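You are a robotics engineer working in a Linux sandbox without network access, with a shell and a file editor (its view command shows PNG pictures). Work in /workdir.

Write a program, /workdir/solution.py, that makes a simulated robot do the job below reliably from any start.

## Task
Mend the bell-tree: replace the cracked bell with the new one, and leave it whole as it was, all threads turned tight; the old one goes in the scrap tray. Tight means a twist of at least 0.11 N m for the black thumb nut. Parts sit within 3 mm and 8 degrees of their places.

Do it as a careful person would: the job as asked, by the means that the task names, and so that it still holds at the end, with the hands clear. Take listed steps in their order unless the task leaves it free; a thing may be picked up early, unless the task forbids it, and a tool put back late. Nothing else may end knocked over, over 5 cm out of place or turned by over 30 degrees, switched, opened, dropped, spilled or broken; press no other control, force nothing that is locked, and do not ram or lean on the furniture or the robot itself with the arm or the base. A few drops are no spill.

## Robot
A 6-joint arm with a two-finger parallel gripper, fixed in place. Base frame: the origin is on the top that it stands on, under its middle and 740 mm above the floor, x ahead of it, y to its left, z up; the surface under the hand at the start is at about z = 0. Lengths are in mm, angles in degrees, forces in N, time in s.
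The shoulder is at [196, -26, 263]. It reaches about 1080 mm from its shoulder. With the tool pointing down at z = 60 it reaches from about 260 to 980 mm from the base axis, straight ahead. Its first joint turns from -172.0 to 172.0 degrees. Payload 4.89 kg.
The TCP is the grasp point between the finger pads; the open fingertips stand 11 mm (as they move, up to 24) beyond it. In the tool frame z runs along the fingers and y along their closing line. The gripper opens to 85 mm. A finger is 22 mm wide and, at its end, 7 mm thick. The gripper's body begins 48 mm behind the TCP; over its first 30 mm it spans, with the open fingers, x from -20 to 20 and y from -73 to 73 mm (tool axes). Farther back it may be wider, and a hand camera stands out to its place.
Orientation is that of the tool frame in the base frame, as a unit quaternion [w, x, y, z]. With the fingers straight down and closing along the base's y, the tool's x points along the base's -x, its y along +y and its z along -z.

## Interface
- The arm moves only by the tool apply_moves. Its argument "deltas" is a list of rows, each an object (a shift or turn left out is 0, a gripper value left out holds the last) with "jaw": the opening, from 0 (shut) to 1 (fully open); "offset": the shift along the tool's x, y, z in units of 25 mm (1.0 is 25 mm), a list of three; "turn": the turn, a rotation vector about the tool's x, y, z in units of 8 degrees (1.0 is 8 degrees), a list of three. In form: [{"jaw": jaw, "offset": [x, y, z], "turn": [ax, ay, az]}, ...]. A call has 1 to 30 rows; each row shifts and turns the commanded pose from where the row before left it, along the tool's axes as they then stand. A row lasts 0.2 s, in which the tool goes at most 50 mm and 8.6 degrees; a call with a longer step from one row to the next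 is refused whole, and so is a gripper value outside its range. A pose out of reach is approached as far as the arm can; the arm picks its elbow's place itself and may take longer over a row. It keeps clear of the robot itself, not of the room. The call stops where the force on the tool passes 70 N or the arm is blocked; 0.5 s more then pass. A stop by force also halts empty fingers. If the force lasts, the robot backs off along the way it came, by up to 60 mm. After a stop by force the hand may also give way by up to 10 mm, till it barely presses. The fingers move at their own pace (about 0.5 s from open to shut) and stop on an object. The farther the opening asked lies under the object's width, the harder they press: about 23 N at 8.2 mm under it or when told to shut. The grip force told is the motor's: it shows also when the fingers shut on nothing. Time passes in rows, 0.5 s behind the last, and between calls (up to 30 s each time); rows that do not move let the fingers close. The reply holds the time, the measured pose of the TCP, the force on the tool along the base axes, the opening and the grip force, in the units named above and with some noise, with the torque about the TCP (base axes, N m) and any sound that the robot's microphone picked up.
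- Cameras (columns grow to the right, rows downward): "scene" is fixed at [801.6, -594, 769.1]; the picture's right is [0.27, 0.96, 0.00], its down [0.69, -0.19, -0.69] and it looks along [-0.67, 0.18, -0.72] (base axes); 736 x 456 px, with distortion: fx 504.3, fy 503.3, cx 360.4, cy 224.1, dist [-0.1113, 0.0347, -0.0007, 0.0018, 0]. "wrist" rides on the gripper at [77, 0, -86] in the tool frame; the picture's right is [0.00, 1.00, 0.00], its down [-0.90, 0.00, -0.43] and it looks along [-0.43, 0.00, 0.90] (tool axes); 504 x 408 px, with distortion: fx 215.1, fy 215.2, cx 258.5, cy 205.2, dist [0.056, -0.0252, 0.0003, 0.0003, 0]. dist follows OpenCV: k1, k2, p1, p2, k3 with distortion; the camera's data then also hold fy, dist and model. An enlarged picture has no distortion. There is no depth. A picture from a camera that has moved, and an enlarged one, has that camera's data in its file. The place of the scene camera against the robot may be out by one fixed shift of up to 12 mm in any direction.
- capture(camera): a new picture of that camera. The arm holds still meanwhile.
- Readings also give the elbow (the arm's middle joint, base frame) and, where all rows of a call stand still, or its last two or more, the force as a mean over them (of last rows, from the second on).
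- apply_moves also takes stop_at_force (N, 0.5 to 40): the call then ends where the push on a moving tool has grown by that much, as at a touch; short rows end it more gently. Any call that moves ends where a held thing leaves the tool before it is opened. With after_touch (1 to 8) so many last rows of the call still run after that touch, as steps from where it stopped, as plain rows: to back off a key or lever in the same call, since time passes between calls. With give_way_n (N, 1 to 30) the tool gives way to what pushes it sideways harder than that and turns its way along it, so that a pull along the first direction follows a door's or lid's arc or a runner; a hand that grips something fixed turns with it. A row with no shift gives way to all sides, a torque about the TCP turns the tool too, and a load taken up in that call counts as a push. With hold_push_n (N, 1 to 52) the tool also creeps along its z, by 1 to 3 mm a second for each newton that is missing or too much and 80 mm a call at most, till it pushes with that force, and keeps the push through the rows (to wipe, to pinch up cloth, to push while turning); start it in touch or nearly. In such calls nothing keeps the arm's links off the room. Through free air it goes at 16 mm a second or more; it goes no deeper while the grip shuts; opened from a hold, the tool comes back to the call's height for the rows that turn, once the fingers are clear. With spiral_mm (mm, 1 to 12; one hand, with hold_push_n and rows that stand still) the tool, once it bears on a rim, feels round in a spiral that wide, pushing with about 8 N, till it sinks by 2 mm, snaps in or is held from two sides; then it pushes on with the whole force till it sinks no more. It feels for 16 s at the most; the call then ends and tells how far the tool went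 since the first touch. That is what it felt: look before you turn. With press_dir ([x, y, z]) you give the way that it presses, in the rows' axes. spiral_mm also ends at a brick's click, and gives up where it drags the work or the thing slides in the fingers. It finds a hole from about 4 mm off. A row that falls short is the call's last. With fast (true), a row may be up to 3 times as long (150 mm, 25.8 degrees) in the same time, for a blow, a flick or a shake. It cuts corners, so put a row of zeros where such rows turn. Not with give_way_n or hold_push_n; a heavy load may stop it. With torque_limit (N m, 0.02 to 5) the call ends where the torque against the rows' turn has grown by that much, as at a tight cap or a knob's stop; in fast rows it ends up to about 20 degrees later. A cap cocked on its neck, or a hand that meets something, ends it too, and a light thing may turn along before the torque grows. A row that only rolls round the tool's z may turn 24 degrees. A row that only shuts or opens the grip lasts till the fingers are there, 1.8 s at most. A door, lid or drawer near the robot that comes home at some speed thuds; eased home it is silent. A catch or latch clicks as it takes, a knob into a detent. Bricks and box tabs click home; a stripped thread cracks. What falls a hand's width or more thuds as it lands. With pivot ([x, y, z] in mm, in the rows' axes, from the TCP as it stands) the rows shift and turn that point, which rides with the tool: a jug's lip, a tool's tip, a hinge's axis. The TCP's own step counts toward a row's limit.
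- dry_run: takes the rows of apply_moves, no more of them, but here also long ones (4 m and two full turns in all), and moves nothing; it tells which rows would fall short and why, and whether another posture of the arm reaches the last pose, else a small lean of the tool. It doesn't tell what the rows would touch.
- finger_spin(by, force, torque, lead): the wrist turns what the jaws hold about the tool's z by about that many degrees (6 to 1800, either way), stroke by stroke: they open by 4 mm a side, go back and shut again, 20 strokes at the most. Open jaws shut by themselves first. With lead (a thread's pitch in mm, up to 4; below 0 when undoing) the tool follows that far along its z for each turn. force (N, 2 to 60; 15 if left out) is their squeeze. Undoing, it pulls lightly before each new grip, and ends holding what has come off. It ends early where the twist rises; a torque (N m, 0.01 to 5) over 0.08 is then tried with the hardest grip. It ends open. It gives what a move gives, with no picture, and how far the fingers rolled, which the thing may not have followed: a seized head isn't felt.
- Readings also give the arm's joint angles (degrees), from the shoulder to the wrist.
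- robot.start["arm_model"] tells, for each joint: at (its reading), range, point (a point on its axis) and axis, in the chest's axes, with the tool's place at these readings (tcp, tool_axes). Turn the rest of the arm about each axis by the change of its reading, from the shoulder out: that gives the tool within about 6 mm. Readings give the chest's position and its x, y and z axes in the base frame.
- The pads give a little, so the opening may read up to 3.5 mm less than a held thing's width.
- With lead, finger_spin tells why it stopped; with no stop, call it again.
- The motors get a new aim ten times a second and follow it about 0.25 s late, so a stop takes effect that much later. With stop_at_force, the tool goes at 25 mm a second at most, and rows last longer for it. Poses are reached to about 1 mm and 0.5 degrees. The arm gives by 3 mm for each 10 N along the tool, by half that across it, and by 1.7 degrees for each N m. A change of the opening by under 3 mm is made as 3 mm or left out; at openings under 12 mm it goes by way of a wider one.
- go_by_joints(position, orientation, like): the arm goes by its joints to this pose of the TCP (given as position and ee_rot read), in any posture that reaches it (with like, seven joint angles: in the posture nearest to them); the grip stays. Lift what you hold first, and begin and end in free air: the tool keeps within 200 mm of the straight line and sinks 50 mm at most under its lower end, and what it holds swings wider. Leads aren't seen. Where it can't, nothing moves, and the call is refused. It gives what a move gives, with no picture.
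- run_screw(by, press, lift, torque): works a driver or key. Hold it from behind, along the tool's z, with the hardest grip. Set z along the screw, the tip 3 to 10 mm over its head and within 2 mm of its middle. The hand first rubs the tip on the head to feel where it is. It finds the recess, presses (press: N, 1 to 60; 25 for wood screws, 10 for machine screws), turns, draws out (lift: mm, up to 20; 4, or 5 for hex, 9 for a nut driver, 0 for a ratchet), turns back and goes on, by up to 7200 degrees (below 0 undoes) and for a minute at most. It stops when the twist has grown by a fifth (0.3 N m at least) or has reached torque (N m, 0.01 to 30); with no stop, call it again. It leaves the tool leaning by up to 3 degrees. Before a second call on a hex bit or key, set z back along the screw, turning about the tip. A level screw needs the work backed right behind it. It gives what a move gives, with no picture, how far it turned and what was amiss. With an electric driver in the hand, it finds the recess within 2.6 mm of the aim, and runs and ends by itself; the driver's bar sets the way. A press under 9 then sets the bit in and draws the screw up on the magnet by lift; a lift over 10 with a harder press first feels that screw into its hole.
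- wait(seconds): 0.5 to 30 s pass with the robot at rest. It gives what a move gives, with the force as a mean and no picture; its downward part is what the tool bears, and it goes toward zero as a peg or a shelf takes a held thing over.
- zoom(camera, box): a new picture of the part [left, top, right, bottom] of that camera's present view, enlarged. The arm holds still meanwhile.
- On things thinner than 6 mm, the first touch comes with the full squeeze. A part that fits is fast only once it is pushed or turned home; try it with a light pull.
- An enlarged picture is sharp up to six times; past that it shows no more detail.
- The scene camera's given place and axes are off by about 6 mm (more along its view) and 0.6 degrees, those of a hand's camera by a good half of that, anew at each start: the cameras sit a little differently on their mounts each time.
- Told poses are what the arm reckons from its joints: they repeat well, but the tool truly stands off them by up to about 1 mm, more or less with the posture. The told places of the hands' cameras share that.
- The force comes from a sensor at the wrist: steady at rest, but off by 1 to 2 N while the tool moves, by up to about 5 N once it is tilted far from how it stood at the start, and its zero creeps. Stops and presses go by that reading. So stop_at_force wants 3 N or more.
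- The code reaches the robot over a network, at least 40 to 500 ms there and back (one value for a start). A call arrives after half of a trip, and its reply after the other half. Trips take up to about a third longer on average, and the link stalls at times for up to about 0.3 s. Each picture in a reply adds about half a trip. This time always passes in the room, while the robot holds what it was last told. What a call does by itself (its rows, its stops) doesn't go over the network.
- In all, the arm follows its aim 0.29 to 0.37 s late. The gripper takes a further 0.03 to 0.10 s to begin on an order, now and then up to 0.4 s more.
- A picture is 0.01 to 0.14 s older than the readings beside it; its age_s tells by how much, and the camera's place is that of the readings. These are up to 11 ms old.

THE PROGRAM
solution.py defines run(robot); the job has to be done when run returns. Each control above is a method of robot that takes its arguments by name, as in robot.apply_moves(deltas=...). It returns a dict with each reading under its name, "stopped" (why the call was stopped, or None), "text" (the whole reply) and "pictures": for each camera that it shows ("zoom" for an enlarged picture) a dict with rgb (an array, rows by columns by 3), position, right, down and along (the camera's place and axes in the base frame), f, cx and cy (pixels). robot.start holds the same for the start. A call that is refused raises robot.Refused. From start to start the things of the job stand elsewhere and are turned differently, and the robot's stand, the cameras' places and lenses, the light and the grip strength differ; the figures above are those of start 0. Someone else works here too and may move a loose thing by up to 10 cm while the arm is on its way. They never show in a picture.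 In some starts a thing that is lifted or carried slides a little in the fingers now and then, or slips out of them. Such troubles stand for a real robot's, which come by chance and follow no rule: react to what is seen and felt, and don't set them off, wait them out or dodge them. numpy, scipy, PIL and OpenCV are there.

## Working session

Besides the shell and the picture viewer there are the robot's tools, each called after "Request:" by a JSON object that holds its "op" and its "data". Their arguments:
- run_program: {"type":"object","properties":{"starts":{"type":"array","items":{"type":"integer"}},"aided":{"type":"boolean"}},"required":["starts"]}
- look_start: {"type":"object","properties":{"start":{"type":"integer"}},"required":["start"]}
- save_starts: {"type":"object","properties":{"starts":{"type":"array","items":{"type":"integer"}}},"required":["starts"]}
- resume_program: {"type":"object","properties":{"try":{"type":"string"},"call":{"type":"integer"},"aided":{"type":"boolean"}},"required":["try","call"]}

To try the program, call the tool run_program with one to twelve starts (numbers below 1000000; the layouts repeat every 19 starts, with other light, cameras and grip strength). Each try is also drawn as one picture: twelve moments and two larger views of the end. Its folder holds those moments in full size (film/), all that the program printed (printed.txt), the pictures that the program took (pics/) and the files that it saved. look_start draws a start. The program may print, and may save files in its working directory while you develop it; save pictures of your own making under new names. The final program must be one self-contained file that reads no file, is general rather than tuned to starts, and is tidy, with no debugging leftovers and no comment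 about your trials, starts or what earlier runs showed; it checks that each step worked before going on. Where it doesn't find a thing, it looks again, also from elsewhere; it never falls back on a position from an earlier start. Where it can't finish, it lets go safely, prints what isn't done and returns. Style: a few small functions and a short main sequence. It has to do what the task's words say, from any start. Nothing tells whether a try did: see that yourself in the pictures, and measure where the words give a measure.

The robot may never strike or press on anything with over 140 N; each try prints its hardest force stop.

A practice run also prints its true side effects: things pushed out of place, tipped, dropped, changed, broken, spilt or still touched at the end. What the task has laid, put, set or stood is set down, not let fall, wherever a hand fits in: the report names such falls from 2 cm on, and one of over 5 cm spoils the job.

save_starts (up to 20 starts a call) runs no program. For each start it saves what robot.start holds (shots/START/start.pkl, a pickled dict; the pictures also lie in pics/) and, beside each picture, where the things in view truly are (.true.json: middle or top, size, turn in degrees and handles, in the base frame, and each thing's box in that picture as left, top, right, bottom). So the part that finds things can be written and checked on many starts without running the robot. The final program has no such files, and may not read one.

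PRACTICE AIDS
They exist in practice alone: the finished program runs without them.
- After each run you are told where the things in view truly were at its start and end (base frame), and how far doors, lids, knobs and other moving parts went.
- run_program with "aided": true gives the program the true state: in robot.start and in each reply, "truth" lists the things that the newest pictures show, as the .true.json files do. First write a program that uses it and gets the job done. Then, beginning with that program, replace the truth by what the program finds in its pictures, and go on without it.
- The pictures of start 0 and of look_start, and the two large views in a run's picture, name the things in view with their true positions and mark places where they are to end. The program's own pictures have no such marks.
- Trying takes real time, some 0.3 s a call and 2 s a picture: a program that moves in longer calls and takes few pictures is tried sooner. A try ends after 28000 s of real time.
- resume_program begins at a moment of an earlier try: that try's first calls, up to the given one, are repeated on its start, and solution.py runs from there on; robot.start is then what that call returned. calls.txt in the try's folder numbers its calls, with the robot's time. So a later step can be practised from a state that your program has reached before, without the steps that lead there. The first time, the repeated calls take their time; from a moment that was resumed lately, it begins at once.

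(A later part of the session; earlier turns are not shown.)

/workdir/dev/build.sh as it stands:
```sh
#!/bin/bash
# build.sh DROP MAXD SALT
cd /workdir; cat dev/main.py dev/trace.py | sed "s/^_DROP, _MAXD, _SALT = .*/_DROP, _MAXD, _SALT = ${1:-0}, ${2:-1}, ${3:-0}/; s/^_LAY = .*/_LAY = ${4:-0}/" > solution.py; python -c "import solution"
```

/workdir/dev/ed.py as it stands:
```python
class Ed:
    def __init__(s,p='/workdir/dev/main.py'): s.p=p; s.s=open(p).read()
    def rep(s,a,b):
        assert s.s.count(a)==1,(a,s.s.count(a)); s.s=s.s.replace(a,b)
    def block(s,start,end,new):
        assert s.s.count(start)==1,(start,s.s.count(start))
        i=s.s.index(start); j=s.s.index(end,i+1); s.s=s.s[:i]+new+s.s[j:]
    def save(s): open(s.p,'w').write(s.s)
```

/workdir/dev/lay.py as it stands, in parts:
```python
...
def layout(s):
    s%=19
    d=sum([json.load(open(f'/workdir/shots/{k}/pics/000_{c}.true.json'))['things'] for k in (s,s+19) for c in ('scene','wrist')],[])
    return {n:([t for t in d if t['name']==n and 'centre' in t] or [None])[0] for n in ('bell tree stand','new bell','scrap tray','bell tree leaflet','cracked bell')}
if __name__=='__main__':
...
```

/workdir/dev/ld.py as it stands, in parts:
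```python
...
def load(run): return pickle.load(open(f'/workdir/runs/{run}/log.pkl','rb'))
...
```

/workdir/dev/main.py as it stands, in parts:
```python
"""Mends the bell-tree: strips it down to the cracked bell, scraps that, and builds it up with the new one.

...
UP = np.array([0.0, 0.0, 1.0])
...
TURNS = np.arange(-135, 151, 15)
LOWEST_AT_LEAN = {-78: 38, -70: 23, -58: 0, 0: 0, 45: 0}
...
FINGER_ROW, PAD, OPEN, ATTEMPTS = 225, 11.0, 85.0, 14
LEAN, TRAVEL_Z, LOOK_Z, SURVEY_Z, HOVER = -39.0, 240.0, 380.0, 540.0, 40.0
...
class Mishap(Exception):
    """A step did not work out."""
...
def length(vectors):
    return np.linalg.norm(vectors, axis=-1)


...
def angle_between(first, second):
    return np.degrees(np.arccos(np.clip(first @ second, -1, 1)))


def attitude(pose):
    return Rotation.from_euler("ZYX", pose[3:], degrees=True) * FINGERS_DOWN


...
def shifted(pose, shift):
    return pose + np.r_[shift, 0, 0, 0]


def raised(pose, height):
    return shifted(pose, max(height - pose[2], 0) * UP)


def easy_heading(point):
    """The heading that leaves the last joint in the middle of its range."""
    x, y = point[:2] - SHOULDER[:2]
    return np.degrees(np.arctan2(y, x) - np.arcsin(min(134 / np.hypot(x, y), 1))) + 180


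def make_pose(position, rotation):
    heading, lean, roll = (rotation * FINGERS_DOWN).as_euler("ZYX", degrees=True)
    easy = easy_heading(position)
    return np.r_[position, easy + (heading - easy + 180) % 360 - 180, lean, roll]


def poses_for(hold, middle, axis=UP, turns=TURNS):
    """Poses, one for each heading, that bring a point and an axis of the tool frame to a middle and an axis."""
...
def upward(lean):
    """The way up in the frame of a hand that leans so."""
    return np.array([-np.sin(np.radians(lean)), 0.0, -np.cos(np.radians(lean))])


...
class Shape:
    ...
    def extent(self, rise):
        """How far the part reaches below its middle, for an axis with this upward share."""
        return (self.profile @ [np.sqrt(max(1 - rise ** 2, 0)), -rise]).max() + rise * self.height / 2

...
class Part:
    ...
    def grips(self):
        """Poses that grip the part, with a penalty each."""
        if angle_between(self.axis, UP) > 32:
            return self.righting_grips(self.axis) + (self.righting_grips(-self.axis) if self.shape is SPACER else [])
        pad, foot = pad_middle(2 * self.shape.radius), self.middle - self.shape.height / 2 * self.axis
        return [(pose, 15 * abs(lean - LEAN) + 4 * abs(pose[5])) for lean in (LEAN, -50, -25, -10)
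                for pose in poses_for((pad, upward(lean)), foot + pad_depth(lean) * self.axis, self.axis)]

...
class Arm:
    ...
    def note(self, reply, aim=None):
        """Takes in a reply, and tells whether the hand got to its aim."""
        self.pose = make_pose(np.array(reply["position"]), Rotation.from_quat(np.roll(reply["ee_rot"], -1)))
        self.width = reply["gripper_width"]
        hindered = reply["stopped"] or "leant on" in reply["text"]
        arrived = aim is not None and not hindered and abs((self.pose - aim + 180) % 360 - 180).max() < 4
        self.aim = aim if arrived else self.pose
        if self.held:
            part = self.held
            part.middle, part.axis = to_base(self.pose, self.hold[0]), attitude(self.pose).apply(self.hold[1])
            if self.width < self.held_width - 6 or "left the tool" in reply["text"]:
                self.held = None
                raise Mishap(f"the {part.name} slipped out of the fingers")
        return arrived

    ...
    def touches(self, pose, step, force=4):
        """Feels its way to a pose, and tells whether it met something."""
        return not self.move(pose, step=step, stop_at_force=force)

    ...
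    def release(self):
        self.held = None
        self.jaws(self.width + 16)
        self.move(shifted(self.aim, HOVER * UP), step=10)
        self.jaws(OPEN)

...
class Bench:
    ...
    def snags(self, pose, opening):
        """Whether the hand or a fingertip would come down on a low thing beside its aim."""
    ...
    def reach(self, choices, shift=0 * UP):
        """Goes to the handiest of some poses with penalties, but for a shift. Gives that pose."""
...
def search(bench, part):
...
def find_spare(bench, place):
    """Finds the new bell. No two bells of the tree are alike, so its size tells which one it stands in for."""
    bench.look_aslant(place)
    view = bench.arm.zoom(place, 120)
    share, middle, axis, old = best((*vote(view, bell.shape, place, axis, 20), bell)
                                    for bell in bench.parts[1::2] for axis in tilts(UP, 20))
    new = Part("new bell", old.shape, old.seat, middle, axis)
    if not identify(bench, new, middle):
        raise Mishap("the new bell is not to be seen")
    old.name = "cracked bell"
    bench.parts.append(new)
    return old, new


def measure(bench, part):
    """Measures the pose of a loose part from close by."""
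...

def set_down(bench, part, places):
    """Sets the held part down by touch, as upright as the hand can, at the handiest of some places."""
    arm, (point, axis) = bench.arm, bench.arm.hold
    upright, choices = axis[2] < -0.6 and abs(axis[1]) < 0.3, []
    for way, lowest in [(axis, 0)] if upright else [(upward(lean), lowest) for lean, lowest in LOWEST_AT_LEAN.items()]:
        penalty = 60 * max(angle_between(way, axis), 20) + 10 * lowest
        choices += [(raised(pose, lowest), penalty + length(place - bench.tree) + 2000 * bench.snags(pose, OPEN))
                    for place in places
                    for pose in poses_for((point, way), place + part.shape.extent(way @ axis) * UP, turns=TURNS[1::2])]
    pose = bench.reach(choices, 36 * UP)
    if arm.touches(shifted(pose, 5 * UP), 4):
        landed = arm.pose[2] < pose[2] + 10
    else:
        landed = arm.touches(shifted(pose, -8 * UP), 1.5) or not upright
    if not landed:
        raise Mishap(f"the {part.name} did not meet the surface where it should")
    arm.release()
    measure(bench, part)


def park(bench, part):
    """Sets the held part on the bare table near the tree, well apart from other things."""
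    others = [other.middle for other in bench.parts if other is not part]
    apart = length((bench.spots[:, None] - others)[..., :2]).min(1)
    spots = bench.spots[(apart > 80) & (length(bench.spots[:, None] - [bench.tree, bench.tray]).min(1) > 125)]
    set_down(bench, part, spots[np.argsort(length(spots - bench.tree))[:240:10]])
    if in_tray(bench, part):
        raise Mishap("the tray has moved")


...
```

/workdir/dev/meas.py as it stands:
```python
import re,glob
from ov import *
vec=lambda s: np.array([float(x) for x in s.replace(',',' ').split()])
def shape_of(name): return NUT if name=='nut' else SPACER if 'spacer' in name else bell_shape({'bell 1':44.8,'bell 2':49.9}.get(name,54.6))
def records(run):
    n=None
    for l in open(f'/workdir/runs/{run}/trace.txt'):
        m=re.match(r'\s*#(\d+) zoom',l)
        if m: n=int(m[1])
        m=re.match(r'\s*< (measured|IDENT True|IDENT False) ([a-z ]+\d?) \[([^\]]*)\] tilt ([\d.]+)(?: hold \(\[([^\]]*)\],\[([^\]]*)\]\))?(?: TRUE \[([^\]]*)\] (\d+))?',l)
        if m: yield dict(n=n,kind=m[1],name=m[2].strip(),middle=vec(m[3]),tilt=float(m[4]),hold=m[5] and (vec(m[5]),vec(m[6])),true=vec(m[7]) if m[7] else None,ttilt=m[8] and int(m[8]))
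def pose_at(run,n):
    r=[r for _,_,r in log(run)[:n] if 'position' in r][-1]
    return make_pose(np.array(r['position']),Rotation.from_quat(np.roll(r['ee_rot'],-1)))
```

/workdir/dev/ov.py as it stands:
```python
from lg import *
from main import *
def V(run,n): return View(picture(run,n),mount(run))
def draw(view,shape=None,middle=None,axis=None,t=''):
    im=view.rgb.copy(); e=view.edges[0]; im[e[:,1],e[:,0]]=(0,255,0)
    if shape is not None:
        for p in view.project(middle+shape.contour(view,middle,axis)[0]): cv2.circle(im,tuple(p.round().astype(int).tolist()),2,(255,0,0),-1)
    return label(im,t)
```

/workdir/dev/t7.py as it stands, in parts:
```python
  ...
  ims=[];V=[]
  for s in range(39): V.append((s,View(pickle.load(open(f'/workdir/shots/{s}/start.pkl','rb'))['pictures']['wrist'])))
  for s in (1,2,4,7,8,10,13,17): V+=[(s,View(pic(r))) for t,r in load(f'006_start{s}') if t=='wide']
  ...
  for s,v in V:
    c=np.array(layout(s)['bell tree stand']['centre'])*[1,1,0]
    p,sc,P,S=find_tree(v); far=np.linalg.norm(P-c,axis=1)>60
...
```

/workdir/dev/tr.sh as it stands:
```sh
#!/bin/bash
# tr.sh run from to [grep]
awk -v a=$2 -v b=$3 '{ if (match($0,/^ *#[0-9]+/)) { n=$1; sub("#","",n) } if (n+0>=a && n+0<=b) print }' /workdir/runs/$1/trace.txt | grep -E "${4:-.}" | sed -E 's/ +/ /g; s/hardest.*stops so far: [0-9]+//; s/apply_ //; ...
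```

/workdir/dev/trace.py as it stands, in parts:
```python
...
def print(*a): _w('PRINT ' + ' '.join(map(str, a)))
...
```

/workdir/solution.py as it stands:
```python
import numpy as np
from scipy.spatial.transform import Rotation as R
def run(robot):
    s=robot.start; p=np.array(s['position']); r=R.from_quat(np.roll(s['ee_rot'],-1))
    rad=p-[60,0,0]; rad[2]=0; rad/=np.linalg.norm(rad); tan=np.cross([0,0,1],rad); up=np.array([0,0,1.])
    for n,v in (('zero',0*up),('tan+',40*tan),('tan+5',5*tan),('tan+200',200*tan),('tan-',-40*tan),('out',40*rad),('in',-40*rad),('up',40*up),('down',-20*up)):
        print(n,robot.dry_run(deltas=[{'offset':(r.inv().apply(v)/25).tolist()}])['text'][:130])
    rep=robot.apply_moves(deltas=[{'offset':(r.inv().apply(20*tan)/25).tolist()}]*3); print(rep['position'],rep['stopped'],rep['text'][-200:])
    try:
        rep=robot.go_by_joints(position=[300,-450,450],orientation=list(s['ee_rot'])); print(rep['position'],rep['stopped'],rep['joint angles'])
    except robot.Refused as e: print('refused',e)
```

Request:
{"op": "save_starts", "data": {"starts": [59,60,61,62,63,64,65,66,67,68,69,70,71,72,73,74,75,76,77,78]}}

```text
shots/59: start.pkl, pics/000_scene.true.json, pics/000_wrist.true.json
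shots/60: start.pkl, pics/000_scene.true.json, pics/000_wrist.true.json
shots/61: start.pkl, pics/000_scene.true.json, pics/000_wrist.true.json
shots/62: start.pkl, pics/000_scene.true.json, pics/000_wrist.true.json
shots/63: start.pkl, pics/000_scene.true.json, pics/000_wrist.true.json
shots/64: start.pkl, pics/000_scene.true.json, pics/000_wrist.true.json
shots/65: start.pkl, pics/000_scene.true.json, pics/000_wrist.true.json
shots/66: start.pkl, pics/000_scene.true.json, pics/000_wrist.true.json
shots/67: start.pkl, pics/000_scene.true.json, pics/000_wrist.true.json
shots/68: start.pkl, pics/000_scene.true.json, pics/000_wrist.true.json
shots/69: start.pkl, pics/000_scene.true.json, pics/000_wrist.true.json
shots/70: start.pkl, pics/000_scene.true.json, pics/000_wrist.true.json
shots/71: start.pkl, pics/000_scene.true.json, pics/000_wrist.true.json
shots/72: start.pkl, pics/000_scene.true.json, pics/000_wrist.true.json
shots/73: start.pkl, pics/000_scene.true.json, pics/000_wrist.true.json
shots/74: start.pkl, pics/000_scene.true.json, pics/000_wrist.true.json
shots/75: start.pkl, pics/000_scene.true.json, pics/000_wrist.true.json
shots/76: start.pkl, pics/000_scene.true.json, pics/000_wrist.true.json
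shots/77: start.pkl, pics/000_scene.true.json, pics/000_wrist.true.json
shots/78: start.pkl, pics/000_scene.true.json, pics/000_wrist.true.json
```

```bash
cd /workdir/dev; cat > st.py <<'E'
from meas import *
import json
rows=[]
for d in sorted(glob.glob('/workdir/shots/*'),key=lambda d:int(d.split('/')[-1])):
    s=pickle.load(open(d+'/start.pkl','rb')); p=make_pose(np.array(s['position']),Rotation.from_quat(np.roll(s['ee_rot'],-1)))
    T={}
    for c in ('scene','wrist'):
        j=json.load(open(d+f'/pics/000_{c}.true.json')); j=j if isinstance(j,list) else j.get('things',j)
        for t in j:
            if 'centre' in t: T[t['name']]=t
    g=lambda k: T[k]['centre'] if k in T else [np.nan]*3
    tr=g('bell tree stand'); J=s['joint angles']; n=int(d.split('/')[-1])
    rows.append([n,*p[:4],*tr[:2],np.degrees(np.arctan2(tr[1],tr[0])),np.hypot(*tr[:2]),g('cracked bell')[2],*g('new bell'),np.hypot(*g('new bell')[:2]),np.hypot(*np.subtract(g('new bell'),tr)[:2]),T.get('new bell',{}).get('tilt',np.nan),np.hypot(*np.subtract(g('new bell'),g('bell tree leaflet'))[:2])])
    if n>38 and (J[0]<-103 or J[0]>-25 or J[3]<75 or p[2]<350): print(n,p.round()[:4],np.round(J),np.round(tr[:2]))
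A=np.array(rows); print(np.nanmin(A,0).round()); print(np.nanmax(A,0).round()); print(A[np.nanargmin(A,0),0]); print(A[np.nanargmax(A,0),0])
for c in (13,14,16): print([(int(r[0]),int(r[c])) for r in A[np.argsort(A[:,c])[:6]]])
print([(int(r[0]),int(r[15])) for r in A[np.argsort(-A[:,15])[:8]]])
E
python st.py
```

```text
40 [624. 164. 390. 180.] [ 3. 11.  0. 86. 97. 90.  3.] [ 492. -267.]
41 [  44. -490.  461.  180.] [-108.   -3.    0.   90.   88.   90. -108.] [ 329. -450.]
45 [601. -99. 397. 180.] [-24.   6.   0.  91.  97.  90. -24.] [ 582. -298.]
46 [  30. -516.  373.  180.] [-108.    2.    0.   99.  101.   90. -108.] [ 219. -521.]
50 [-173. -757.  411.  180.] [-117.   44.    0.   33.   77.   90. -117.] [ 268. -460.]
51 [518. 132. 390. 180.] [ -0.  -4.   0. 102.  98.  90.  -0.] [ 554. -292.]
52 [-237. -739.  422.  180.] [-122.   47.    0.   27.   74.   90. -122.] [ 201. -412.]
56 [-207. -748.  399.  180.] [-119.   44.    0.   34.   79.   90. -120.] [ 199. -550.]
59 [538.  20. 393. 180.] [-14.  -4.   0. 102.  98.  90. -14.] [ 492. -267.]
65 [-138. -764.  333.  180.] [-114.   42.    0.   48.   91.   90. -114.] [ 219. -521.]
70 [597. 102. 433. 180.] [-3.  5.  0. 86. 92. 90. -3.] [ 554. -293.]
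74 [  49. -558.  446.  180.] [-105.    7.    0.   83.   90.   90. -105.] [ 227. -450.]
77 [-194. -751.  383.  180.] [-118.   44.    0.   38.   82.   90. -118.] [ 268. -478.]
[   0. -237. -764.  333.  180.  199. -560.  -70.  458.  123.  -20. -455.   18.  310.  165.    0.  183.]
[  78.  624.  181.  462.  180.  582. -239.  -23.  654.  123.  391. -129.   23.  459.  339.   20.  375.]
[ 0. 52. 65. 65. 10. 18. 15. 18. 14.  0.  8.  1.  8.  8. 17.  0. 50.]
[78. 40. 29. 37. 34.  7. 16. 16.  7.  0. 13. 11.  0.  9.  7.  1. 11.]
[(8, 309), (27, 309), (46, 309), (65, 309), (33, 313), (52, 313)]
[(17, 165), (36, 165), (55, 165), (74, 165), (42, 199), (61, 199)]
[(50, 182), (41, 186), (1, 193), (77, 193), (39, 193), (67, 194)]
[(1, 20), (2, 20), (20, 20), (21, 20), (58, 20), (59, 20), (40, 20), (39, 20)]
```

```bash
cd /workdir && dev/build.sh 0.3 1 7 0.4
```

```text
(no output)
```

Request:
{"op": "run_program", "data": {"starts": [27,37,52,40,51,50], "aided": true}}

```text
start 27: the program ran to its end; ended at 1201 s after 669 calls; force stops 0; side effects: none; picture: runs/021_start27/film.png
truly, at the start (base frame, mm): bell tree stand middle [219.0, -521.0, 97.0], turned 115.0 degrees; brass bell middle [219.0, -521.0, 52.0], turned 115.0 degrees; brass bell middle [219.0, -521.0, 75.0], turned 115.0 degrees; brass bell middle [219.0, -521.0, 99.0], turned 115.0 degrees; new bell middle [-20.0, -309.0, 18.0], turned -31.0 degrees; brass bell middle [219.0, -521.0, 147.0], turned 115.0 degrees; brass bell middle [219.0, -521.0, 171.0], turned 115.0 degrees; black thumb nut middle [219.0, -521.0, 190.0], turned 115.0 degrees; cracked bell middle [219.0, -521.0, 123.0], turned 115.0 degrees; scrap tray top [364.0, -598.0, 4.0], turned 135.0 degrees; bell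 tree leaflet middle [-181.0, -429.0, 133.0], turned 140.0 degrees
truly, at the end (base frame, mm): bell tree stand middle [220.0, -521.0, 97.0], turned 115.0 degrees; brass bell middle [219.0, -521.0, 52.0], turned 115.0 degrees; brass bell middle [219.0, -521.0, 75.0], turned 115.0 degrees; brass bell middle [219.0, -521.0, 99.0], turned 115.0 degrees; new bell middle [219.0, -521.0, 123.0], turned -18.0 degrees; brass bell middle [219.0, -522.0, 147.0], turned 101.0 degrees; brass bell middle [219.0, -521.0, 171.0], turned 133.0 degrees; black thumb nut middle [220.0, -521.0, 190.0], turned 127.0 degrees; cracked bell middle [361.0, -597.0, 15.0], turned 143.0 degrees; scrap tray top [364.0, -598.0, 4.0], turned 135.0 degrees; scrap tray middle [364.0, -598.0, 13.0], turned 135.0 degrees; felted board middle [76.0, -309.0, 6.0], turned 137.0 degrees; bell tree leaflet middle [-181.0, -429.0, 133.0], turned 140.0 degrees

start 37: the program ran to its end; ended at 1074 s after 467 calls; force stops 0; side effects: none; picture: runs/021_start37/film.png
truly, at the start (base frame, mm): bell tree stand middle [199.0, -550.0, 97.0], turned 110.0 degrees; brass bell middle [199.0, -550.0, 52.0], turned 110.0 degrees; brass bell middle [199.0, -550.0, 75.0], turned 110.0 degrees; brass bell middle [199.0, -550.0, 99.0], turned 110.0 degrees; new bell middle [145.0, -335.0, 23.0], turned -177.0 degrees; brass bell middle [199.0, -550.0, 147.0], turned 110.0 degrees; brass bell middle [199.0, -550.0, 171.0], turned 110.0 degrees; black thumb nut middle [199.0, -550.0, 190.0], turned 110.0 degrees; cracked bell middle [199.0, -550.0, 123.0], turned 110.0 degrees; scrap tray top [364.0, -668.0, 4.0], turned 135.0 degrees
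truly, at the end (base frame, mm): bell tree stand middle [199.0, -550.0, 97.0], turned 111.0 degrees; brass bell middle [198.0, -550.0, 52.0], turned 111.0 degrees; brass bell middle [198.0, -550.0, 75.0], turned 110.0 degrees; brass bell middle [198.0, -550.0, 99.0], turned 110.0 degrees; new bell middle [198.0, -550.0, 123.0], turned 177.0 degrees; brass bell middle [198.0, -550.0, 147.0], turned 164.0 degrees; brass bell middle [198.0, -550.0, 171.0], turned 127.0 degrees; black thumb nut middle [199.0, -550.0, 190.0], turned 141.0 degrees; cracked bell middle [363.0, -668.0, 15.0], turned 139.0 degrees; scrap tray top [364.0, -668.0, 4.0], turned 135.0 degrees; scrap tray middle [364.0, -668.0, 13.0], turned 135.0 degrees; felted board middle [77.0, -372.0, 6.0], turned 139.0 degrees

start 52: the program ran to its end; ended at 1418 s after 730 calls; force stops 0; side effects: none; picture: runs/021_start52/film.png
truly, at the start (base frame, mm): bell tree stand middle [201.0, -412.0, 97.0], turned 164.0 degrees; brass bell middle [201.0, -412.0, 52.0], turned 164.0 degrees; brass bell middle [201.0, -412.0, 75.0], turned 164.0 degrees; brass bell middle [201.0, -412.0, 99.0], turned 164.0 degrees; new bell middle [22.0, -313.0, 23.0], turned 116.0 degrees; brass bell middle [201.0, -412.0, 147.0], turned 164.0 degrees; brass bell middle [201.0, -412.0, 171.0], turned 164.0 degrees; black thumb nut middle [201.0, -412.0, 190.0], turned 164.0 degrees; cracked bell middle [201.0, -412.0, 123.0], turned 164.0 degrees; scrap tray top [331.0, -629.0, 4.0], turned 134.0 degrees; bell tree leaflet middle [-130.0, -477.0, 133.0], turned 140.0 degrees
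truly, at the end (base frame, mm): bell tree stand middle [201.0, -412.0, 97.0], turned 164.0 degrees; brass bell middle [201.0, -413.0, 52.0], turned 164.0 degrees; brass bell middle [201.0, -413.0, 75.0], turned 164.0 degrees; brass bell middle [201.0, -413.0, 99.0], turned 164.0 degrees; new bell middle [201.0, -413.0, 123.0], turned 119.0 degrees; brass bell middle [201.0, -413.0, 147.0], turned -167.0 degrees; brass bell middle [201.0, -413.0, 171.0], turned -146.0 degrees; black thumb nut middle [201.0, -412.0, 190.0], turned -88.0 degrees; cracked bell middle [329.0, -628.0, 15.0], turned -80.0 degrees; scrap tray top [331.0, -629.0, 4.0], turned 134.0 degrees; scrap tray middle [331.0, -629.0, 13.0], turned 134.0 degrees; felted board middle [39.0, -343.0, 6.0], turned 135.0 degrees; bell tree leaflet middle [-130.0, -477.0, 133.0], turned 140.0 degrees

start 40: the program ran to its end; ended at 891 s after 396 calls; force stops 0; side effects: none; picture: runs/021_start40/film.png
truly, at the start (base frame, mm): bell tree stand middle [492.0, -267.0, 97.0], turned 121.0 degrees; brass bell middle [492.0, -267.0, 52.0], turned 121.0 degrees; brass bell middle [492.0, -267.0, 75.0], turned 121.0 degrees; brass bell middle [492.0, -267.0, 99.0], turned 121.0 degrees; new bell middle [248.0, -254.0, 20.0], turned -89.0 degrees; brass bell middle [492.0, -267.0, 147.0], turned 121.0 degrees; brass bell middle [492.0, -267.0, 171.0], turned 121.0 degrees; black thumb nut middle [492.0, -267.0, 190.0], turned 121.0 degrees; cracked bell middle [492.0, -267.0, 123.0], turned 121.0 degrees; scrap tray top [722.0, -210.0, 4.0], turned -175.0 degrees
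truly, at the end (base frame, mm): bell tree stand middle [493.0, -267.0, 97.0], turned 121.0 degrees; brass bell middle [493.0, -267.0, 52.0], turned 121.0 degrees; brass bell middle [493.0, -267.0, 75.0], turned 121.0 degrees; brass bell middle [493.0, -267.0, 99.0], turned 121.0 degrees; new bell middle [492.0, -267.0, 123.0], turned -103.0 degrees; brass bell middle [493.0, -266.0, 147.0], turned 120.0 degrees; brass bell middle [493.0, -267.0, 171.0], turned 121.0 degrees; black thumb nut middle [493.0, -267.0, 190.0], turned 137.0 degrees; cracked bell middle [721.0, -209.0, 15.0], turned 155.0 degrees; scrap tray top [722.0, -210.0, 4.0], turned -175.0 degrees; bell tree leaflet middle [236.0, -482.0, 133.0], turned 175.0 degrees; felted board middle [314.0, -211.0, 6.0], turned -171.0 degrees; scrap tray middle [722.0, -210.0, 13.0], turned -175.0 degrees

start 51: the program ran to its end; ended at 1495 s after 627 calls; force stops 0; side effects: none; picture: runs/021_start51/film.png
truly, at the start (base frame, mm): bell tree stand middle [554.0, -292.0, 97.0], turned -158.0 degrees; brass bell middle [554.0, -292.0, 52.0], turned -158.0 degrees; brass bell middle [554.0, -292.0, 75.0], turned -158.0 degrees; brass bell middle [554.0, -292.0, 99.0], turned -158.0 degrees; new bell middle [391.0, -142.0, 20.0], turned -127.0 degrees; brass bell middle [554.0, -292.0, 147.0], turned -158.0 degrees; brass bell middle [554.0, -292.0, 171.0], turned -158.0 degrees; black thumb nut middle [554.0, -292.0, 190.0], turned -158.0 degrees; cracked bell middle [554.0, -292.0, 123.0], turned -158.0 degrees; scrap tray top [729.0, -208.0, 4.0], turned 168.0 degrees
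truly, at the end (base frame, mm): bell tree stand middle [555.0, -292.0, 97.0], turned -159.0 degrees; brass bell middle [555.0, -292.0, 52.0], turned -159.0 degrees; brass bell middle [555.0, -292.0, 75.0], turned -159.0 degrees; brass bell middle [555.0, -292.0, 99.0], turned -159.0 degrees; new bell middle [555.0, -292.0, 123.0], turned -164.0 degrees; brass bell middle [556.0, -292.0, 147.0], turned -174.0 degrees; brass bell middle [555.0, -292.0, 171.0], turned 47.0 degrees; black thumb nut middle [555.0, -292.0, 190.0], turned 83.0 degrees; cracked bell middle [730.0, -209.0, 15.0], turned -86.0 degrees; scrap tray top [729.0, -208.0, 4.0], turned 168.0 degrees; scrap tray middle [729.0, -208.0, 13.0], turned 168.0 degrees; felted board middle [326.0, -204.0, 6.0], turned -171.0 degrees

start 50: the program ran to its end; ended at 977 s after 496 calls; force stops 0; side effects: none; picture: runs/021_start50/film.png
truly, at the start (base frame, mm): bell tree stand middle [268.0, -460.0, 97.0], turned 79.0 degrees; brass bell middle [268.0, -460.0, 52.0], turned 79.0 degrees; brass bell middle [268.0, -460.0, 75.0], turned 79.0 degrees; brass bell middle [268.0, -460.0, 99.0], turned 79.0 degrees; new bell middle [16.0, -377.0, 23.0], turned -47.0 degrees; brass bell middle [268.0, -460.0, 147.0], turned 79.0 degrees; brass bell middle [268.0, -460.0, 171.0], turned 79.0 degrees; black thumb nut middle [268.0, -460.0, 190.0], turned 79.0 degrees; cracked bell middle [268.0, -460.0, 123.0], turned 79.0 degrees; scrap tray top [356.0, -664.0, 4.0], turned 150.0 degrees; bell tree leaflet middle [-137.0, -477.0, 133.0], turned 127.0 degrees
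truly, at the end (base frame, mm): bell tree stand middle [268.0, -460.0, 97.0], turned 79.0 degrees; brass bell middle [269.0, -460.0, 52.0], turned 79.0 degrees; brass bell middle [269.0, -460.0, 75.0], turned 79.0 degrees; brass bell middle [269.0, -460.0, 99.0], turned 79.0 degrees; new bell middle [268.0, -460.0, 123.0], turned -56.0 degrees; brass bell middle [268.0, -460.0, 147.0], turned 48.0 degrees; brass bell middle [268.0, -461.0, 171.0], turned 65.0 degrees; black thumb nut middle [268.0, -460.0, 190.0], turned 102.0 degrees; cracked bell middle [353.0, -663.0, 15.0], turned -141.0 degrees; scrap tray top [356.0, -664.0, 4.0], turned 150.0 degrees; scrap tray middle [356.0, -664.0, 13.0], turned 150.0 degrees; felted board middle [74.0, -378.0, 6.0], turned 135.0 degrees; bell tree leaflet middle [-137.0, -477.0, 133.0], turned 127.0 degrees
```

```bash
cd /workdir; python dev/sm.py '019*' 1200
```

```text
(no output)
```

```bash
cd /workdir && python dev/sm.py '021*' 1200
```

```text
== 021_start27 cpu 94 #73 arm was stopped on its way #145 spacer 1 was LAID at 66 (#165 z8 t90) inj #176 spacer 1 slip (#247 12F z13 t90) #300 spacer 2 was LAID at 110 (#321 z13 t90) #388 hand has no clear way there inj #481 bell 2 slip (#498 z148 t0) #529 spacer 1 regrip (#558 z15 t0 TRUE 182, -371, 11 t180) #562 spacer 1 gone (#586 z18 t0 TRUE 125, -430, 11 t180)
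== 021_start37 cpu 34 #128 spacer 1 was LAID at 75 (#148 z6 t90) #184 bell 2 was LAID at 91 (#204 z12 t180) #221 bell 2 gone #407 nut gone
== 021_start40 cpu 34 #112 spacer 1 was LAID at 75 (#132 z15 t90 TRUE 475, -193, 8 t90) inj #218 new bell slip (#246 2F z17 t19)
== 021_start50 cpu 32 #209 spacer 2 was LAID at 110 (#237 1F z15 t90) inj #317 spacer 2 slip (#334 z146 t0) inj #418 bell 1 slip (#435 z173 t0)
== 021_start51 cpu 62 #92 bell 1 was LAID at 135 (#112 z12 t180) #130 bell 1 gone #153 bell 1 gone inj #183 bell 1 slip inj #302 new bell slip (#328 2F z10 t0) inj #364 spacer 2 slip (#390 2F z8 t90) #482 nut gone inj #517 nut slip #551 nut regrip
== 021_start52 cpu 133 #159 bell 1 was LAID at 135 (#179 z12 t180) #196 bell 1 gone #288 spacer 2 was LAID at 75 (#386 20F z9 t90) inj #548 nut slip (#569 z12 t180) #578 nut regrip #588 nut gone (#609 z11 t180) #618 nut regrip #628 nut gone (#649 z10 t180) #657 nut regrip #667 nut gone
```

```bash
cd /workdir && dev/tr.sh 021_start27 68 73 . 330; echo; dev/tr.sh 021_start27 375 389 . 150 | grep -v recogn; echo;  dev/tr.sh 021_start27 403 416 'reach|measured|t[0-9]' 150; echo; dev/tr.sh 021_start27 515 530 . 170 | grep -v zoom
```

```text
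 #69 t63 p[221.1,-551.0,249.6] F[0.3,-0.7,0.7] w85.1 
 = reach <20> -> [220.7 -554.8 249.5 92.7 -25.0 0.0]
 > check_tree 
 #70 zoom
 = fit V70 S55 -> (1.0,[219.1 -521.2 5.8])
 #71 zoom
 = fit V71 S3 -> (1.0,[219.1 -521.1 191.0])
 < tree [219.1 -521.1 0.0]
 #73 t65 p[219.2,-516.7,235.1] F[-0.7,-0.4,0.7] w85.1 
 ! reach: Mishap('the arm was stopped on its way')
 ! straddle: Mishap('the arm was stopped on its way')
 ! unscrew: Mishap('the arm was stopped on its way')
 PRINT Trying again: the arm was stopped on its way.
 > clear_hand 

 #375 dry would fall short: row 5, 6, 7 (row 5: the arm would meet the robot's body; short by 89.0 mm and 21.0 degrees; 
 #376 dry would fall short: row 6 (row 6: the arm would meet the robot's body; short by 13.0 mm and 0.0 degrees; another
 #377 dry would fall short: row 5, 6, 7 (row 5: the arm would meet the robot's body; short by 85.0 mm and 22.0 degrees; 
 #378 dry would fall short: row 6, 7, 8 (row 6: the arm would meet the robot's body; short by 74.0 mm and 21.0 degrees; 
 #379 dry would fall short: row 3, 4, 5, 6 (row 3: the arm would meet the robot's body; short by 23.0 mm and 2.0 degrees
 #380 dry would fall short: row 3, 4, 5, 6 (row 3: the arm would meet the robot's body; short by 12.0 mm and 1.0 degrees
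 #381 dry would fall short: row 4, 5, 6 (row 4: the arm would meet the robot's body; short by 165.0 mm and 9.0 degrees; 
 #382 dry would fall short: row 3, 4, 5, 6 (row 3: the arm would meet the robot's body; short by 32.0 mm and 3.0 degrees
 #383 dry would fall short: row 3, 4, 5, 6 (row 3: the arm would meet the robot's body; short by 39.0 mm and 4.0 degrees
 #384 dry would fall short: row 3, 4, 5, 6 (row 3: the arm would meet the robot's body; short by 49.0 mm and 7.0 degrees
 #385 dry would fall short: row 5, 6, 7, 8 (row 5: the arm would meet the robot's body; short by 26.0 mm and 7.0 degrees
 #386 dry would fall short: row 4, 5, 6, 7 (row 4: the arm would meet the robot's body; short by 6.0 mm and 2.0 degrees;
 #387 dry would fall short: row 5, 6, 7, 8 (row 5: the arm would meet the robot's body; short by 22.0 mm and 6.0 degrees
 #388 dry would fall short: row 6, 7, 8, 9 (row 6: the arm would meet the robot's body; short by 29.0 mm and 10.0 degree
 ! reach: Mishap('the hand has no clear way there')
 ! pick: Mishap('the hand has no clear way there')
 PRINT Trying again: the hand has no clear way there.
 > clear_hand 
 #389 t677 p[356.8,-601.9,67.4] F[0.4,-0.8,-0.1] w85.1 

 #405 t693 p[41.0,-478.4,270.3] F[-0.2,-1.7,0.8] w85.1 
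 = reach <20> -> [40.4 -477.9 269.5 110.4 -25.0 0.0]
 #408 t698 p[41.3,-478.6,270.5] F[-0.7,-1.8,1.6] w85.1 
 = reach <20> -> [40.4 -477.9 269.5 110.4 -25.0 0.0]
 #415 t704 p[-30.0,-308.2,69.8] F[-1.5,-2.4,2.3] w85.1 
 = reach <80> [-10.6 4.2 38.3] -> [-19.7 -313.0 29.8 144.4 -34.0 -6.2]
 < measured new bell [-20.7 -309.7 18.2] tilt 15.3 TRUE [-20, -309, 18] 16

 #515 t839 p[213.0,-524.1,162.2] F[0.2,-0.7,-1.3] w51.8 G 
 #516 t841 p[212.7,-524.0,159.4] F[0.7,-0.5,0.3] w51.8 G stopped in row 5: TOUCH
 #517 t842 p[212.7,-524.0,159.4] F[0.4,-0.6,-0.1] w67.8 
 #518 t844 p[213.0,-523.6,199.1] F[0.7,-0.4,-0.3] w68.5 
 #519 t845 p[213.0,-523.7,199.0] F[0.8,-0.4,-0.7] w85.1 
 > check_tree 
 = fit V520 S55 -> (1.0,[219.2 -522.0 6.1])
 = fit V521 S3 -> (1.0,[219.0 -521.4 191.0])
 < tree [219.0 -521.4 0.0]
> bring spacer 1 thread
 > pick spacer 1
 #523 t852 p[173.0,-364.1,66.6] F[-0.8,-0.3,0.8] w85.1 
 = reach <48> [0.0 0.0 40.0] -> [172.5 -364.7 27.2 118.3 20.0 -0.0]
 > measure spacer 1
 = recognise V524 S8 [176.7 -372.6 7.0] <7> -> (0.6,[175.9 -372.8 8.5],[-0.4 0.8 0.0])
 < measured spacer 1 [175.9 -372.8 9.2] tilt 90.0 TRUE [177, -372, 8] 90
 #525 t854 p[173.0,-364.1,66.6] F[-0.3,-0.1,0.6] w28.8 
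 #526 t856 p[171.9,-365.2,29.2] F[-0.3,-0.3,0.4] w28.8 G 
 #527 t858 p[172.0,-365.2,29.1] F[-0.6,-0.4,0.2] w15.4 
 #528 t859 p[172.0,-365.2,44.1] F[-0.6,0.2,-0.2] w15.4 G 
 > thread spacer 1
 > check_hold spacer 1
 ! check_hold: Mishap('the spacer 1 needs another grip')
 ! thread: Mishap('the spacer 1 needs another grip')
 PRINT Trying again: the spacer 1 needs another grip.
 > clear_hand 
 #530 t861 p[172.1,-365.0,64.2] F[-0.4,-0.2,-1.3] w15.4 G 
 > park spacer 1
```

```bash
cd /workdir/dev && cat > dr.py <<'E'
from meas import *
run=sys.argv[1]; L=log(run)
for i in range(int(sys.argv[2]),int(sys.argv[3])+1):
    n,k,r=L[i]
    if n!='dry_run': continue
    p=pose_at(run,i); P,Rr=p[:3],attitude(p); zs=[]
    for d in k['deltas']: P=P+Rr.apply(np.array(d['offset'])*25); Rr=Rr*Rotation.from_rotvec(np.array(d['turn'])*8,degrees=True); zs.append(P[2])
    q=make_pose(P,Rr); m=re.search(r'row ([\d, ]+) \(row \d+: (.*?);',r['text'])
    print(f"{i} t{q[3]-easy_heading(q):.0f} l{q[4]:.0f} z{max(zs):.0f} {m[1].replace(', ','')+m[2][-4:] if m else 'OK'}/{len(zs)}",end=' | ')
E
python dr.py 021_start27 335 415; echo; python - <<'E'
from meas import *
for d in sorted(glob.glob('/workdir/runs/021*')+glob.glob('/workdir/runs/01[67]*')):
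    T=open(d+'/trace.txt').read().split('\n'); E=[]
    for a,b in zip(T,T[1:]):
        m=re.search(r'= reach <\d+> (?:\[(.*?)\] )?-> \[(.*?)\]',b); p=re.search(r' p\[(.*?)\]',a)
        if m and p: E.append(abs(vec(m[2])[:3]+(vec(m[1]) if m[1] else 0)-vec(p[1])).max())
    if E: print(d[-7:],round(np.median(E),1),round(max(E),1),end=' | ')
E
```

```text
335 t-88 l-50 z241 OK/6 | 344 t-74 l-39 z240 OK/5 | 355 t-59 l-39 z239 OK/4 | 364 t92 l-23 z240 456body/6 | 365 t105 l-22 z240 567body/7 | 366 t80 l-25 z240 456body/6 | 367 t93 l-34 z240 45body/6 | 368 t105 l-33 z240 45body/6 | 369 t118 l-23 z240 567body/7 | 370 t82 l-35 z240 56body/6 | 371 t-57 l-41 z240 3456body/6 | 372 t64 l-13 z240 456body/6 | 373 t91 l-9 z240 567body/7 | 374 t78 l-11 z240 567body/7 | 375 t105 l-8 z240 567body/7 | 376 t116 l-34 z240 6body/7 | 377 t119 l-9 z240 567body/7 | 378 t133 l-10 z240 678body/8 | 379 t-26 l-22 z240 3456body/6 | 380 t-11 l-19 z240 3456body/6 | 381 t4 l-15 z240 456body/6 | 382 t-42 l-25 z240 3456body/6 | 383 t-58 l-26 z240 3456body/6 | 384 t-75 l-27 z240 3456body/6 | 385 t120 l6 z240 5678body/8 | 386 t105 l7 z240 4567body/7 | 387 t135 l5 z240 5678body/8 | 388 t150 l3 z240 6789body/9 | 393 t-0 l-25 z269 OK/2 | 397 t-74 l-25 z270 OK/2 | 400 t-74 l-25 z269 OK/1 | 403 t-45 l-25 z273 123body/3 | 404 t39 l-25 z271 OK/3 | 
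start12 0.8 3.9 | start13 0.5 1.4 | start14 0.7 1.7 | start15 0.7 1.5 | start17 1.2 3.8 | start18 0.6 1.5 | _start2 0.6 1.8 | _start4 0.7 1.5 | start17 0.7 1.6 | start19 0.8 1.3 | start20 0.7 2.7 | start22 0.7 2.0 | start24 0.6 2.0 | start25 0.6 1.6 | start26 0.6 1.4 | start28 0.6 1.7 | start29 0.7 1.5 | start27 0.7 4.0 | start37 1.0 1.8 | start40 0.7 2.3 | start50 0.9 2.8 | start51 0.8 1.7 | start52 1.0 2.7 | Traceback (most recent call last):
  File "/workdir/dev/dr.py", line 7, in <module>
    for d in k['deltas']: P=P+Rr.apply(np.array(d['offset'])*25); Rr=Rr*Rotation.from_rotvec(np.array(d['turn'])*8,degrees=True); zs.append(P[2])
                                                ~^^^^^^^^^^
KeyError: 'offset'
```

```bash
cd /workdir/dev && sed -i "s/d\['offset'\]/d.get('offset',[0,0,0])/; s/d\['turn'\]/d.get('turn',[0,0,0])/" dr.py; python dr.py 021_start27 405 440; echo; python - <<'E'
from meas import *
L=log('021_start27')
for i in (367,368,376,379,371): print(L[i][2]['text'][20:170])
for i in range(415,430):
    if 'joint angles' in L[i][2] and L[i][0]=='apply_moves': print(i,L[i][2]['position'],L[i][2]['joint angles'])
E
```

```text
407 t39 l-25 z270 OK/1 | 410 t92 l-23 z186 234body/4 | 411 t105 l-23 z186 234body/4 | 412 t80 l-25 z186 234body/4 | 413 t118 l-23 z186 234body/4 | 414 t94 l-34 z186 OK/4 | 423 t59 l-50 z242 OK/5 | 
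w 4, 5 (row 4: the arm would meet the robot's body; short by 4.0 mm and 1.0 degrees; another posture of the arm reaches the last pose)
w 4, 5 (row 4: the arm would meet the robot's body; short by 4.0 mm and 1.0 degrees; another posture of the arm reaches the last pose)
w 6 (row 6: the arm would meet the robot's body; short by 13.0 mm and 0.0 degrees; another posture of the arm reaches the last pose)
w 3, 4, 5, 6 (row 3: the arm would meet the robot's body; short by 23.0 mm and 2.0 degrees; no clear posture reaches the last pose from here)
w 3, 4, 5, 6 (row 3: the arm would meet the robot's body; short by 62.0 mm and 7.0 degrees; no clear posture reaches the last pose from here; it does 
415 [-30.0, -308.2, 69.8] [-108.6, 19.7, 0.0, 138.0, 139.4, 119.9, -66.0]
417 [-29.7, -308.0, 69.4] [-108.3, 19.9, 0.0, 138.0, 139.5, 120.3, -65.6]
418 [-18.3, -312.7, 32.1] [-106.5, 27.1, 0.0, 137.5, 145.2, 119.7, -63.6]
419 [-18.4, -312.6, 30.1] [-106.5, 27.4, 0.0, 137.5, 145.6, 119.7, -63.7]
420 [-18.3, -312.7, 30.2] [-106.5, 27.4, 0.0, 137.5, 145.6, 119.7, -63.6]
421 [-18.4, -313.1, 45.7] [-106.5, 24.5, 0.0, 137.4, 142.5, 119.7, -63.6]
424 [225.7, -525.0, 229.5] [-72.7, 35.1, 0.0, 79.2, 75.0, 123.2, -33.3]
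426 [225.8, -524.8, 199.9] [-72.5, 37.1, 0.0, 80.7, 78.0, 123.4, -32.9]
427 [225.8, -524.8, 200.1] [-72.5, 37.1, 0.0, 80.7, 78.0, 123.4, -32.9]
428 [225.8, -524.8, 200.1] [-72.5, 37.1, 0.0, 80.7, 78.0, 123.4, -32.9]
429 [224.8, -523.7, 199.7] [-72.6, 36.9, 0.0, 81.1, 78.2, 123.4, -32.9]
```

```bash
cd /workdir && dev/tr.sh 021_start52 570 690 'reach <[0-9]{3}|measured|TOUCH|IDENT|w2[0-9]' 120 | cut -c1-110 | head -48; dev/tr.sh 021_start52 300 386 'recog|best|IDENT T' 100 | sed 's/= recognise//; s/S8//; s/<[0-9]*> ->//' | cut -c1-42 | tr '\n' ' '
```

```text
 = reach <120> [0.0 0.0 40.0] -> [299.0 -391.9 29.1 58.5 50.0 -0.0]
 < measured nut [294.2 -396.9 8.6] tilt 180.0 TRUE [293, -400, 8] 180
 #576 t1026 p[299.5,-388.3,25.5] F[2.1,-0.9,4.1] w28.1 
 #577 t1027 p[299.3,-388.4,40.0] F[2.1,-1.1,3.4] w28.1 G 
 #579 t1029 p[299.3,-388.1,59.6] F[2.4,-1.0,3.2] w28.1 G 
 #581 t1038 p[309.6,-339.1,240.7] F[-4.6,0.9,-0.6] w28.1 
 #582 t1041 p[311.7,-325.9,74.3] F[-4.0,1.7,1.1] w28.1 
 = reach <1200> [0.0 0.0 36.0] -> [312.6 -327.0 38.0 165.7 -78.0 0.0]
 #583 t1043 p[311.9,-326.3,43.7] F[-3.7,1.9,0.8] w28.1 G 
 #584 t1046 p[311.9,-325.7,33.8] F[-6.1,-0.2,6.1] w28.1 G stopped in row 9: TOUCH
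 < IDENT True nut [343.7 -324.5 11.2] tilt 180.0 TRUE [346, -325, 8] 180
 = reach <120> [0.0 0.0 40.0] -> [351.5 -318.4 28.1 38.1 50.0 -0.0]
 < measured nut [347.3 -322.1 8.5] tilt 180.0 TRUE [346, -325, 8] 180
 #616 t1086 p[354.8,-316.1,25.2] F[1.4,-0.8,3.5] w27.7 
 #617 t1087 p[354.9,-316.3,40.3] F[1.0,-0.7,2.7] w27.7 G 
 #619 t1089 p[354.9,-316.3,60.6] F[0.8,-1.1,2.4] w27.7 G 
 #621 t1098 p[360.4,-350.2,100.6] F[-4.4,1.0,-0.1] w27.7 
 #622 t1100 p[361.7,-355.6,74.4] F[-3.5,1.5,1.1] w27.7 
 = reach <1200> [0.0 0.0 36.0] -> [361.4 -354.7 38.0 171.2 -78.0 -0.0]
 #623 t1102 p[360.7,-355.8,43.5] F[-3.1,1.3,1.3] w27.7 G 
 #624 t1105 p[361.0,-355.8,34.6] F[-5.2,1.3,8.5] w27.7 G stopped in row 9: TOUCH
 < IDENT True nut [402.2 -403.8 10.4] tilt 180.0 TRUE [404, -404, 8] 180
 = reach <120> [0.0 0.0 40.0] -> [409.7 -397.4 27.4 40.6 50.0 0.0]
 < measured nut [405.3 -401.4 8.8] tilt 180.0 TRUE [404, -404, 8] 180
 #655 t1145 p[412.6,-394.6,26.4] F[1.2,-0.7,3.8] w28.1 
 #656 t1146 p[412.5,-394.5,41.2] F[1.4,-0.7,2.5] w28.1 G 
 #658 t1148 p[412.4,-394.4,61.4] F[1.4,-0.9,2.1] w28.1 G 
 #660 t1157 p[267.7,-281.8,100.1] F[-4.6,1.6,-0.9] w28.1 
 #661 t1158 p[252.5,-270.2,73.9] F[-4.9,1.7,0.1] w28.1 
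 = reach <1200> [0.0 0.0 36.0] -> [252.6 -270.4 38.0 157.6 -78.0 -0.0]
 #662 t1161 p[252.6,-269.8,43.2] F[-4.6,1.8,0.3] w28.1 G 
 #663 t1163 p[252.4,-269.9,34.8] F[-4.4,2.2,-0.2] w28.1 G stopped in row 8: TOUCH
 < IDENT True nut [253.9 -268.3 9.3] tilt 0.0 TRUE [255, -269, 8] 0
  V308  [252.8 -360.6 18.0]  (0.5,[251.3 -   V311  [127.9 -336.1 16.5]  (0.4,[128.4 -   V314  [200.2 -406.0 17.5]  (0.3,[192.9 -   V320  [26.3 -495.9 17.2]  (0.3,[17.4 -49   V323  [71.2 -533.8 17.4]  (0.4,[81.8 -53   V326  [-113.7 -431.5 16.4]  (0.4,[-104.5   V332  [29.3 -425.2 17.1]  (0.5,[28.0 -43   V335  [248.5 -369.2 18.4]  (0.5,[249.6 -   V338  [7.8 -575.7 17.1]  (0.3,[15.1 -566   V344  [309.5 -568.4 17.3]  (0.2,[316.2 -   V347  [324.0 -553.9 17.6]  (0.4,[337.2 -   V350  [402.1 -612.9 17.5]  (0.4,[400.9 -   V356  [456.7 -231.3 18.9]  (0.2,[471.7 -   V359  [628.6 -402.2 19.2]  (0.2,[640.9 -   V362  [560.9 -334.3 19.1]  (0.3,[562.1 -   V368  [473.8 -199.1 18.1]  (0.5,[469.1 -   V371  [397.0 -93.3 19.1]  (0.3,[399.4 -8   V374  [470.0 -167.8 18.4]  (0.4,[462.3 -   V380  [128.6 -329.5 17.0]  (0.4,[130.8 -   V383  [242.1 -25.1 19.6]  (0.2,[244.2 -3   V386  [252.5 -346.3 18.0]  (0.7,[249.2 -  < IDENT True spacer 2 [249.2 -358.6 9.0]  
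```

```bash
cd /workdir/dev && cat > p.py <<'E'
from ed import Ed
e=Ed()
e.rep('''abs((self.pose - aim + 180) % 360 - 180).max() < 4''','''abs((self.pose - aim + 180) % 360 - 180).max() < 8''')
e.rep('''for lean in (LEAN, -50, -25, -10)''','''for lean in (LEAN, -50, -62, -25, -10)''')
e.block('def set_down(bench, part, places):','def park','''def set_down(bench, part, places):
    """Sets the held part down by touch, as upright as the hand can, at the handiest of some places."""
    arm, (point, axis) = bench.arm, bench.arm.hold
    upright, choices = axis[2] < -0.6 and abs(axis[1]) < 0.3, []
    for way, lowest in [(axis, 0)] if upright else [(upward(lean), lowest) for lean, lowest in LOWEST_AT_LEAN.items()]:
        penalty = 60 * max(angle_between(way, axis), 20) + 10 * lowest
        choices += [(raised(pose, lowest), penalty + length(place - bench.tree) + 2000 * bench.snags(pose, OPEN))
                    for place in places + part.shape.extent(way @ axis) * UP
                    for pose in poses_for((point, way), place, turns=TURNS[1::2]) if pose[2] > lowest - 17]
    pose = bench.reach(choices, 36 * UP)
    touched = arm.touches(shifted(pose, 5 * UP), 4) or arm.touches(shifted(pose, (-8 if upright else -2) * UP), 1.5)
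    if arm.pose[2] > pose[2] + 10 or (upright and not touched):
        raise Mishap(f"the {part.name} did not meet the surface where it should")
    arm.release()
    measure(bench, part)


''')
e.save()
E
python p.py; cd ..; grep -n "finger_spin" runs/017_start22/calls.txt | cut -c1-150; cat > solution.py <<'E'
def run(robot):
    r=robot.wait(seconds=1); print('zero',r['ft_torque'])
    robot.apply_moves(deltas=[{'jaw':0},{},{}])
    for way,n in ((1,3),(-1,22)):
        out=[]
        for i in range(n):
            r=robot.apply_moves(deltas=[{'turn':[0,0,way*(0.3 if way>0 else 1.5)/8]},{},{}]); out.append((r['joint angles'][-1],r['ft_torque'][2]))
        print(way,out)
E
```

```text
76:76 132.9 s finger_spin
77:77 199.3 s finger_spin
78:78 265.1 s finger_spin
79:79 273.7 s finger_spin
332:332 675.1 s finger_spin
333:333 727.1 s finger_spin
334:334 778.4 s finger_spin
335:335 793.5 s finger_spin
```

Request:
{"op": "resume_program", "data": {"try": "017_start22", "call": 335}}

```text
start 22: the program ran to its end; ended at 831 s after 27 calls; force stops 0; side effects: bells nut is still touched; picture: runs/022_start22/film.png
truly, at the start (base frame, mm): bell tree stand middle [329.0, -450.0, 97.0], turned 130.0 degrees; brass bell middle [329.0, -450.0, 52.0], turned 130.0 degrees; brass bell middle [329.0, -450.0, 75.0], turned 130.0 degrees; brass bell middle [329.0, -450.0, 99.0], turned 130.0 degrees; new bell middle [43.0, -346.0, 23.0], turned -14.0 degrees; brass bell middle [329.0, -450.0, 147.0], turned 130.0 degrees; brass bell middle [329.0, -450.0, 171.0], turned 130.0 degrees; black thumb nut middle [329.0, -450.0, 190.0], turned 130.0 degrees; cracked bell middle [329.0, -450.0, 123.0], turned 130.0 degrees; scrap tray top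 [389.0, -626.0, 4.0], turned 127.0 degrees; felted board middle [110.0, -343.0, 6.0], turned 135.0 degrees
truly, at the end (base frame, mm): bell tree stand middle [329.0, -450.0, 97.0], turned 130.0 degrees; brass bell middle [328.0, -450.0, 52.0], turned 130.0 degrees; brass bell middle [328.0, -450.0, 75.0], turned 131.0 degrees; brass bell middle [328.0, -450.0, 99.0], turned 131.0 degrees; new bell middle [328.0, -451.0, 123.0], turned -16.0 degrees; brass bell middle [328.0, -450.0, 147.0], turned 132.0 degrees; brass bell middle [329.0, -450.0, 171.0], turned 147.0 degrees; black thumb nut middle [329.0, -450.0, 190.0], turned 175.0 degrees; cracked bell middle [390.0, -627.0, 15.0], turned 55.0 degrees; scrap tray top [389.0, -626.0, 4.0], turned 127.0 degrees; scrap tray middle [389.0, -626.0, 13.0], turned 127.0 degrees; felted board middle [110.0, -343.0, 6.0], turned 135.0 degrees
zero [-0.05, -0.05, -0.01]
1 [(-9.6, -0.03), (-9.3, 0.05), (-9.2, 0.03)]
-1 [(-10.1, -0.05), (-11.9, -0.06), (-13.4, -0.03), (-14.8, -0.07), (-16.3, -0.07), (-17.8, -0.04), (-19.3, -0.05), (-20.8, -0.05), (-22.3, -0.06), (-23.8, -0.04), (-25.3, -0.06), (-26.8, -0.06), (-28.3, -0.04), (-29.7, -0.03), (-31.2, -0.05), (-32.7, -0.04), (-34.1, -0.04), (-35.8, -0.05), (-37.3, -0.05), (-38.7, 0.0), (-40.2, -0.01), (-41.8, -0.04)]
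```

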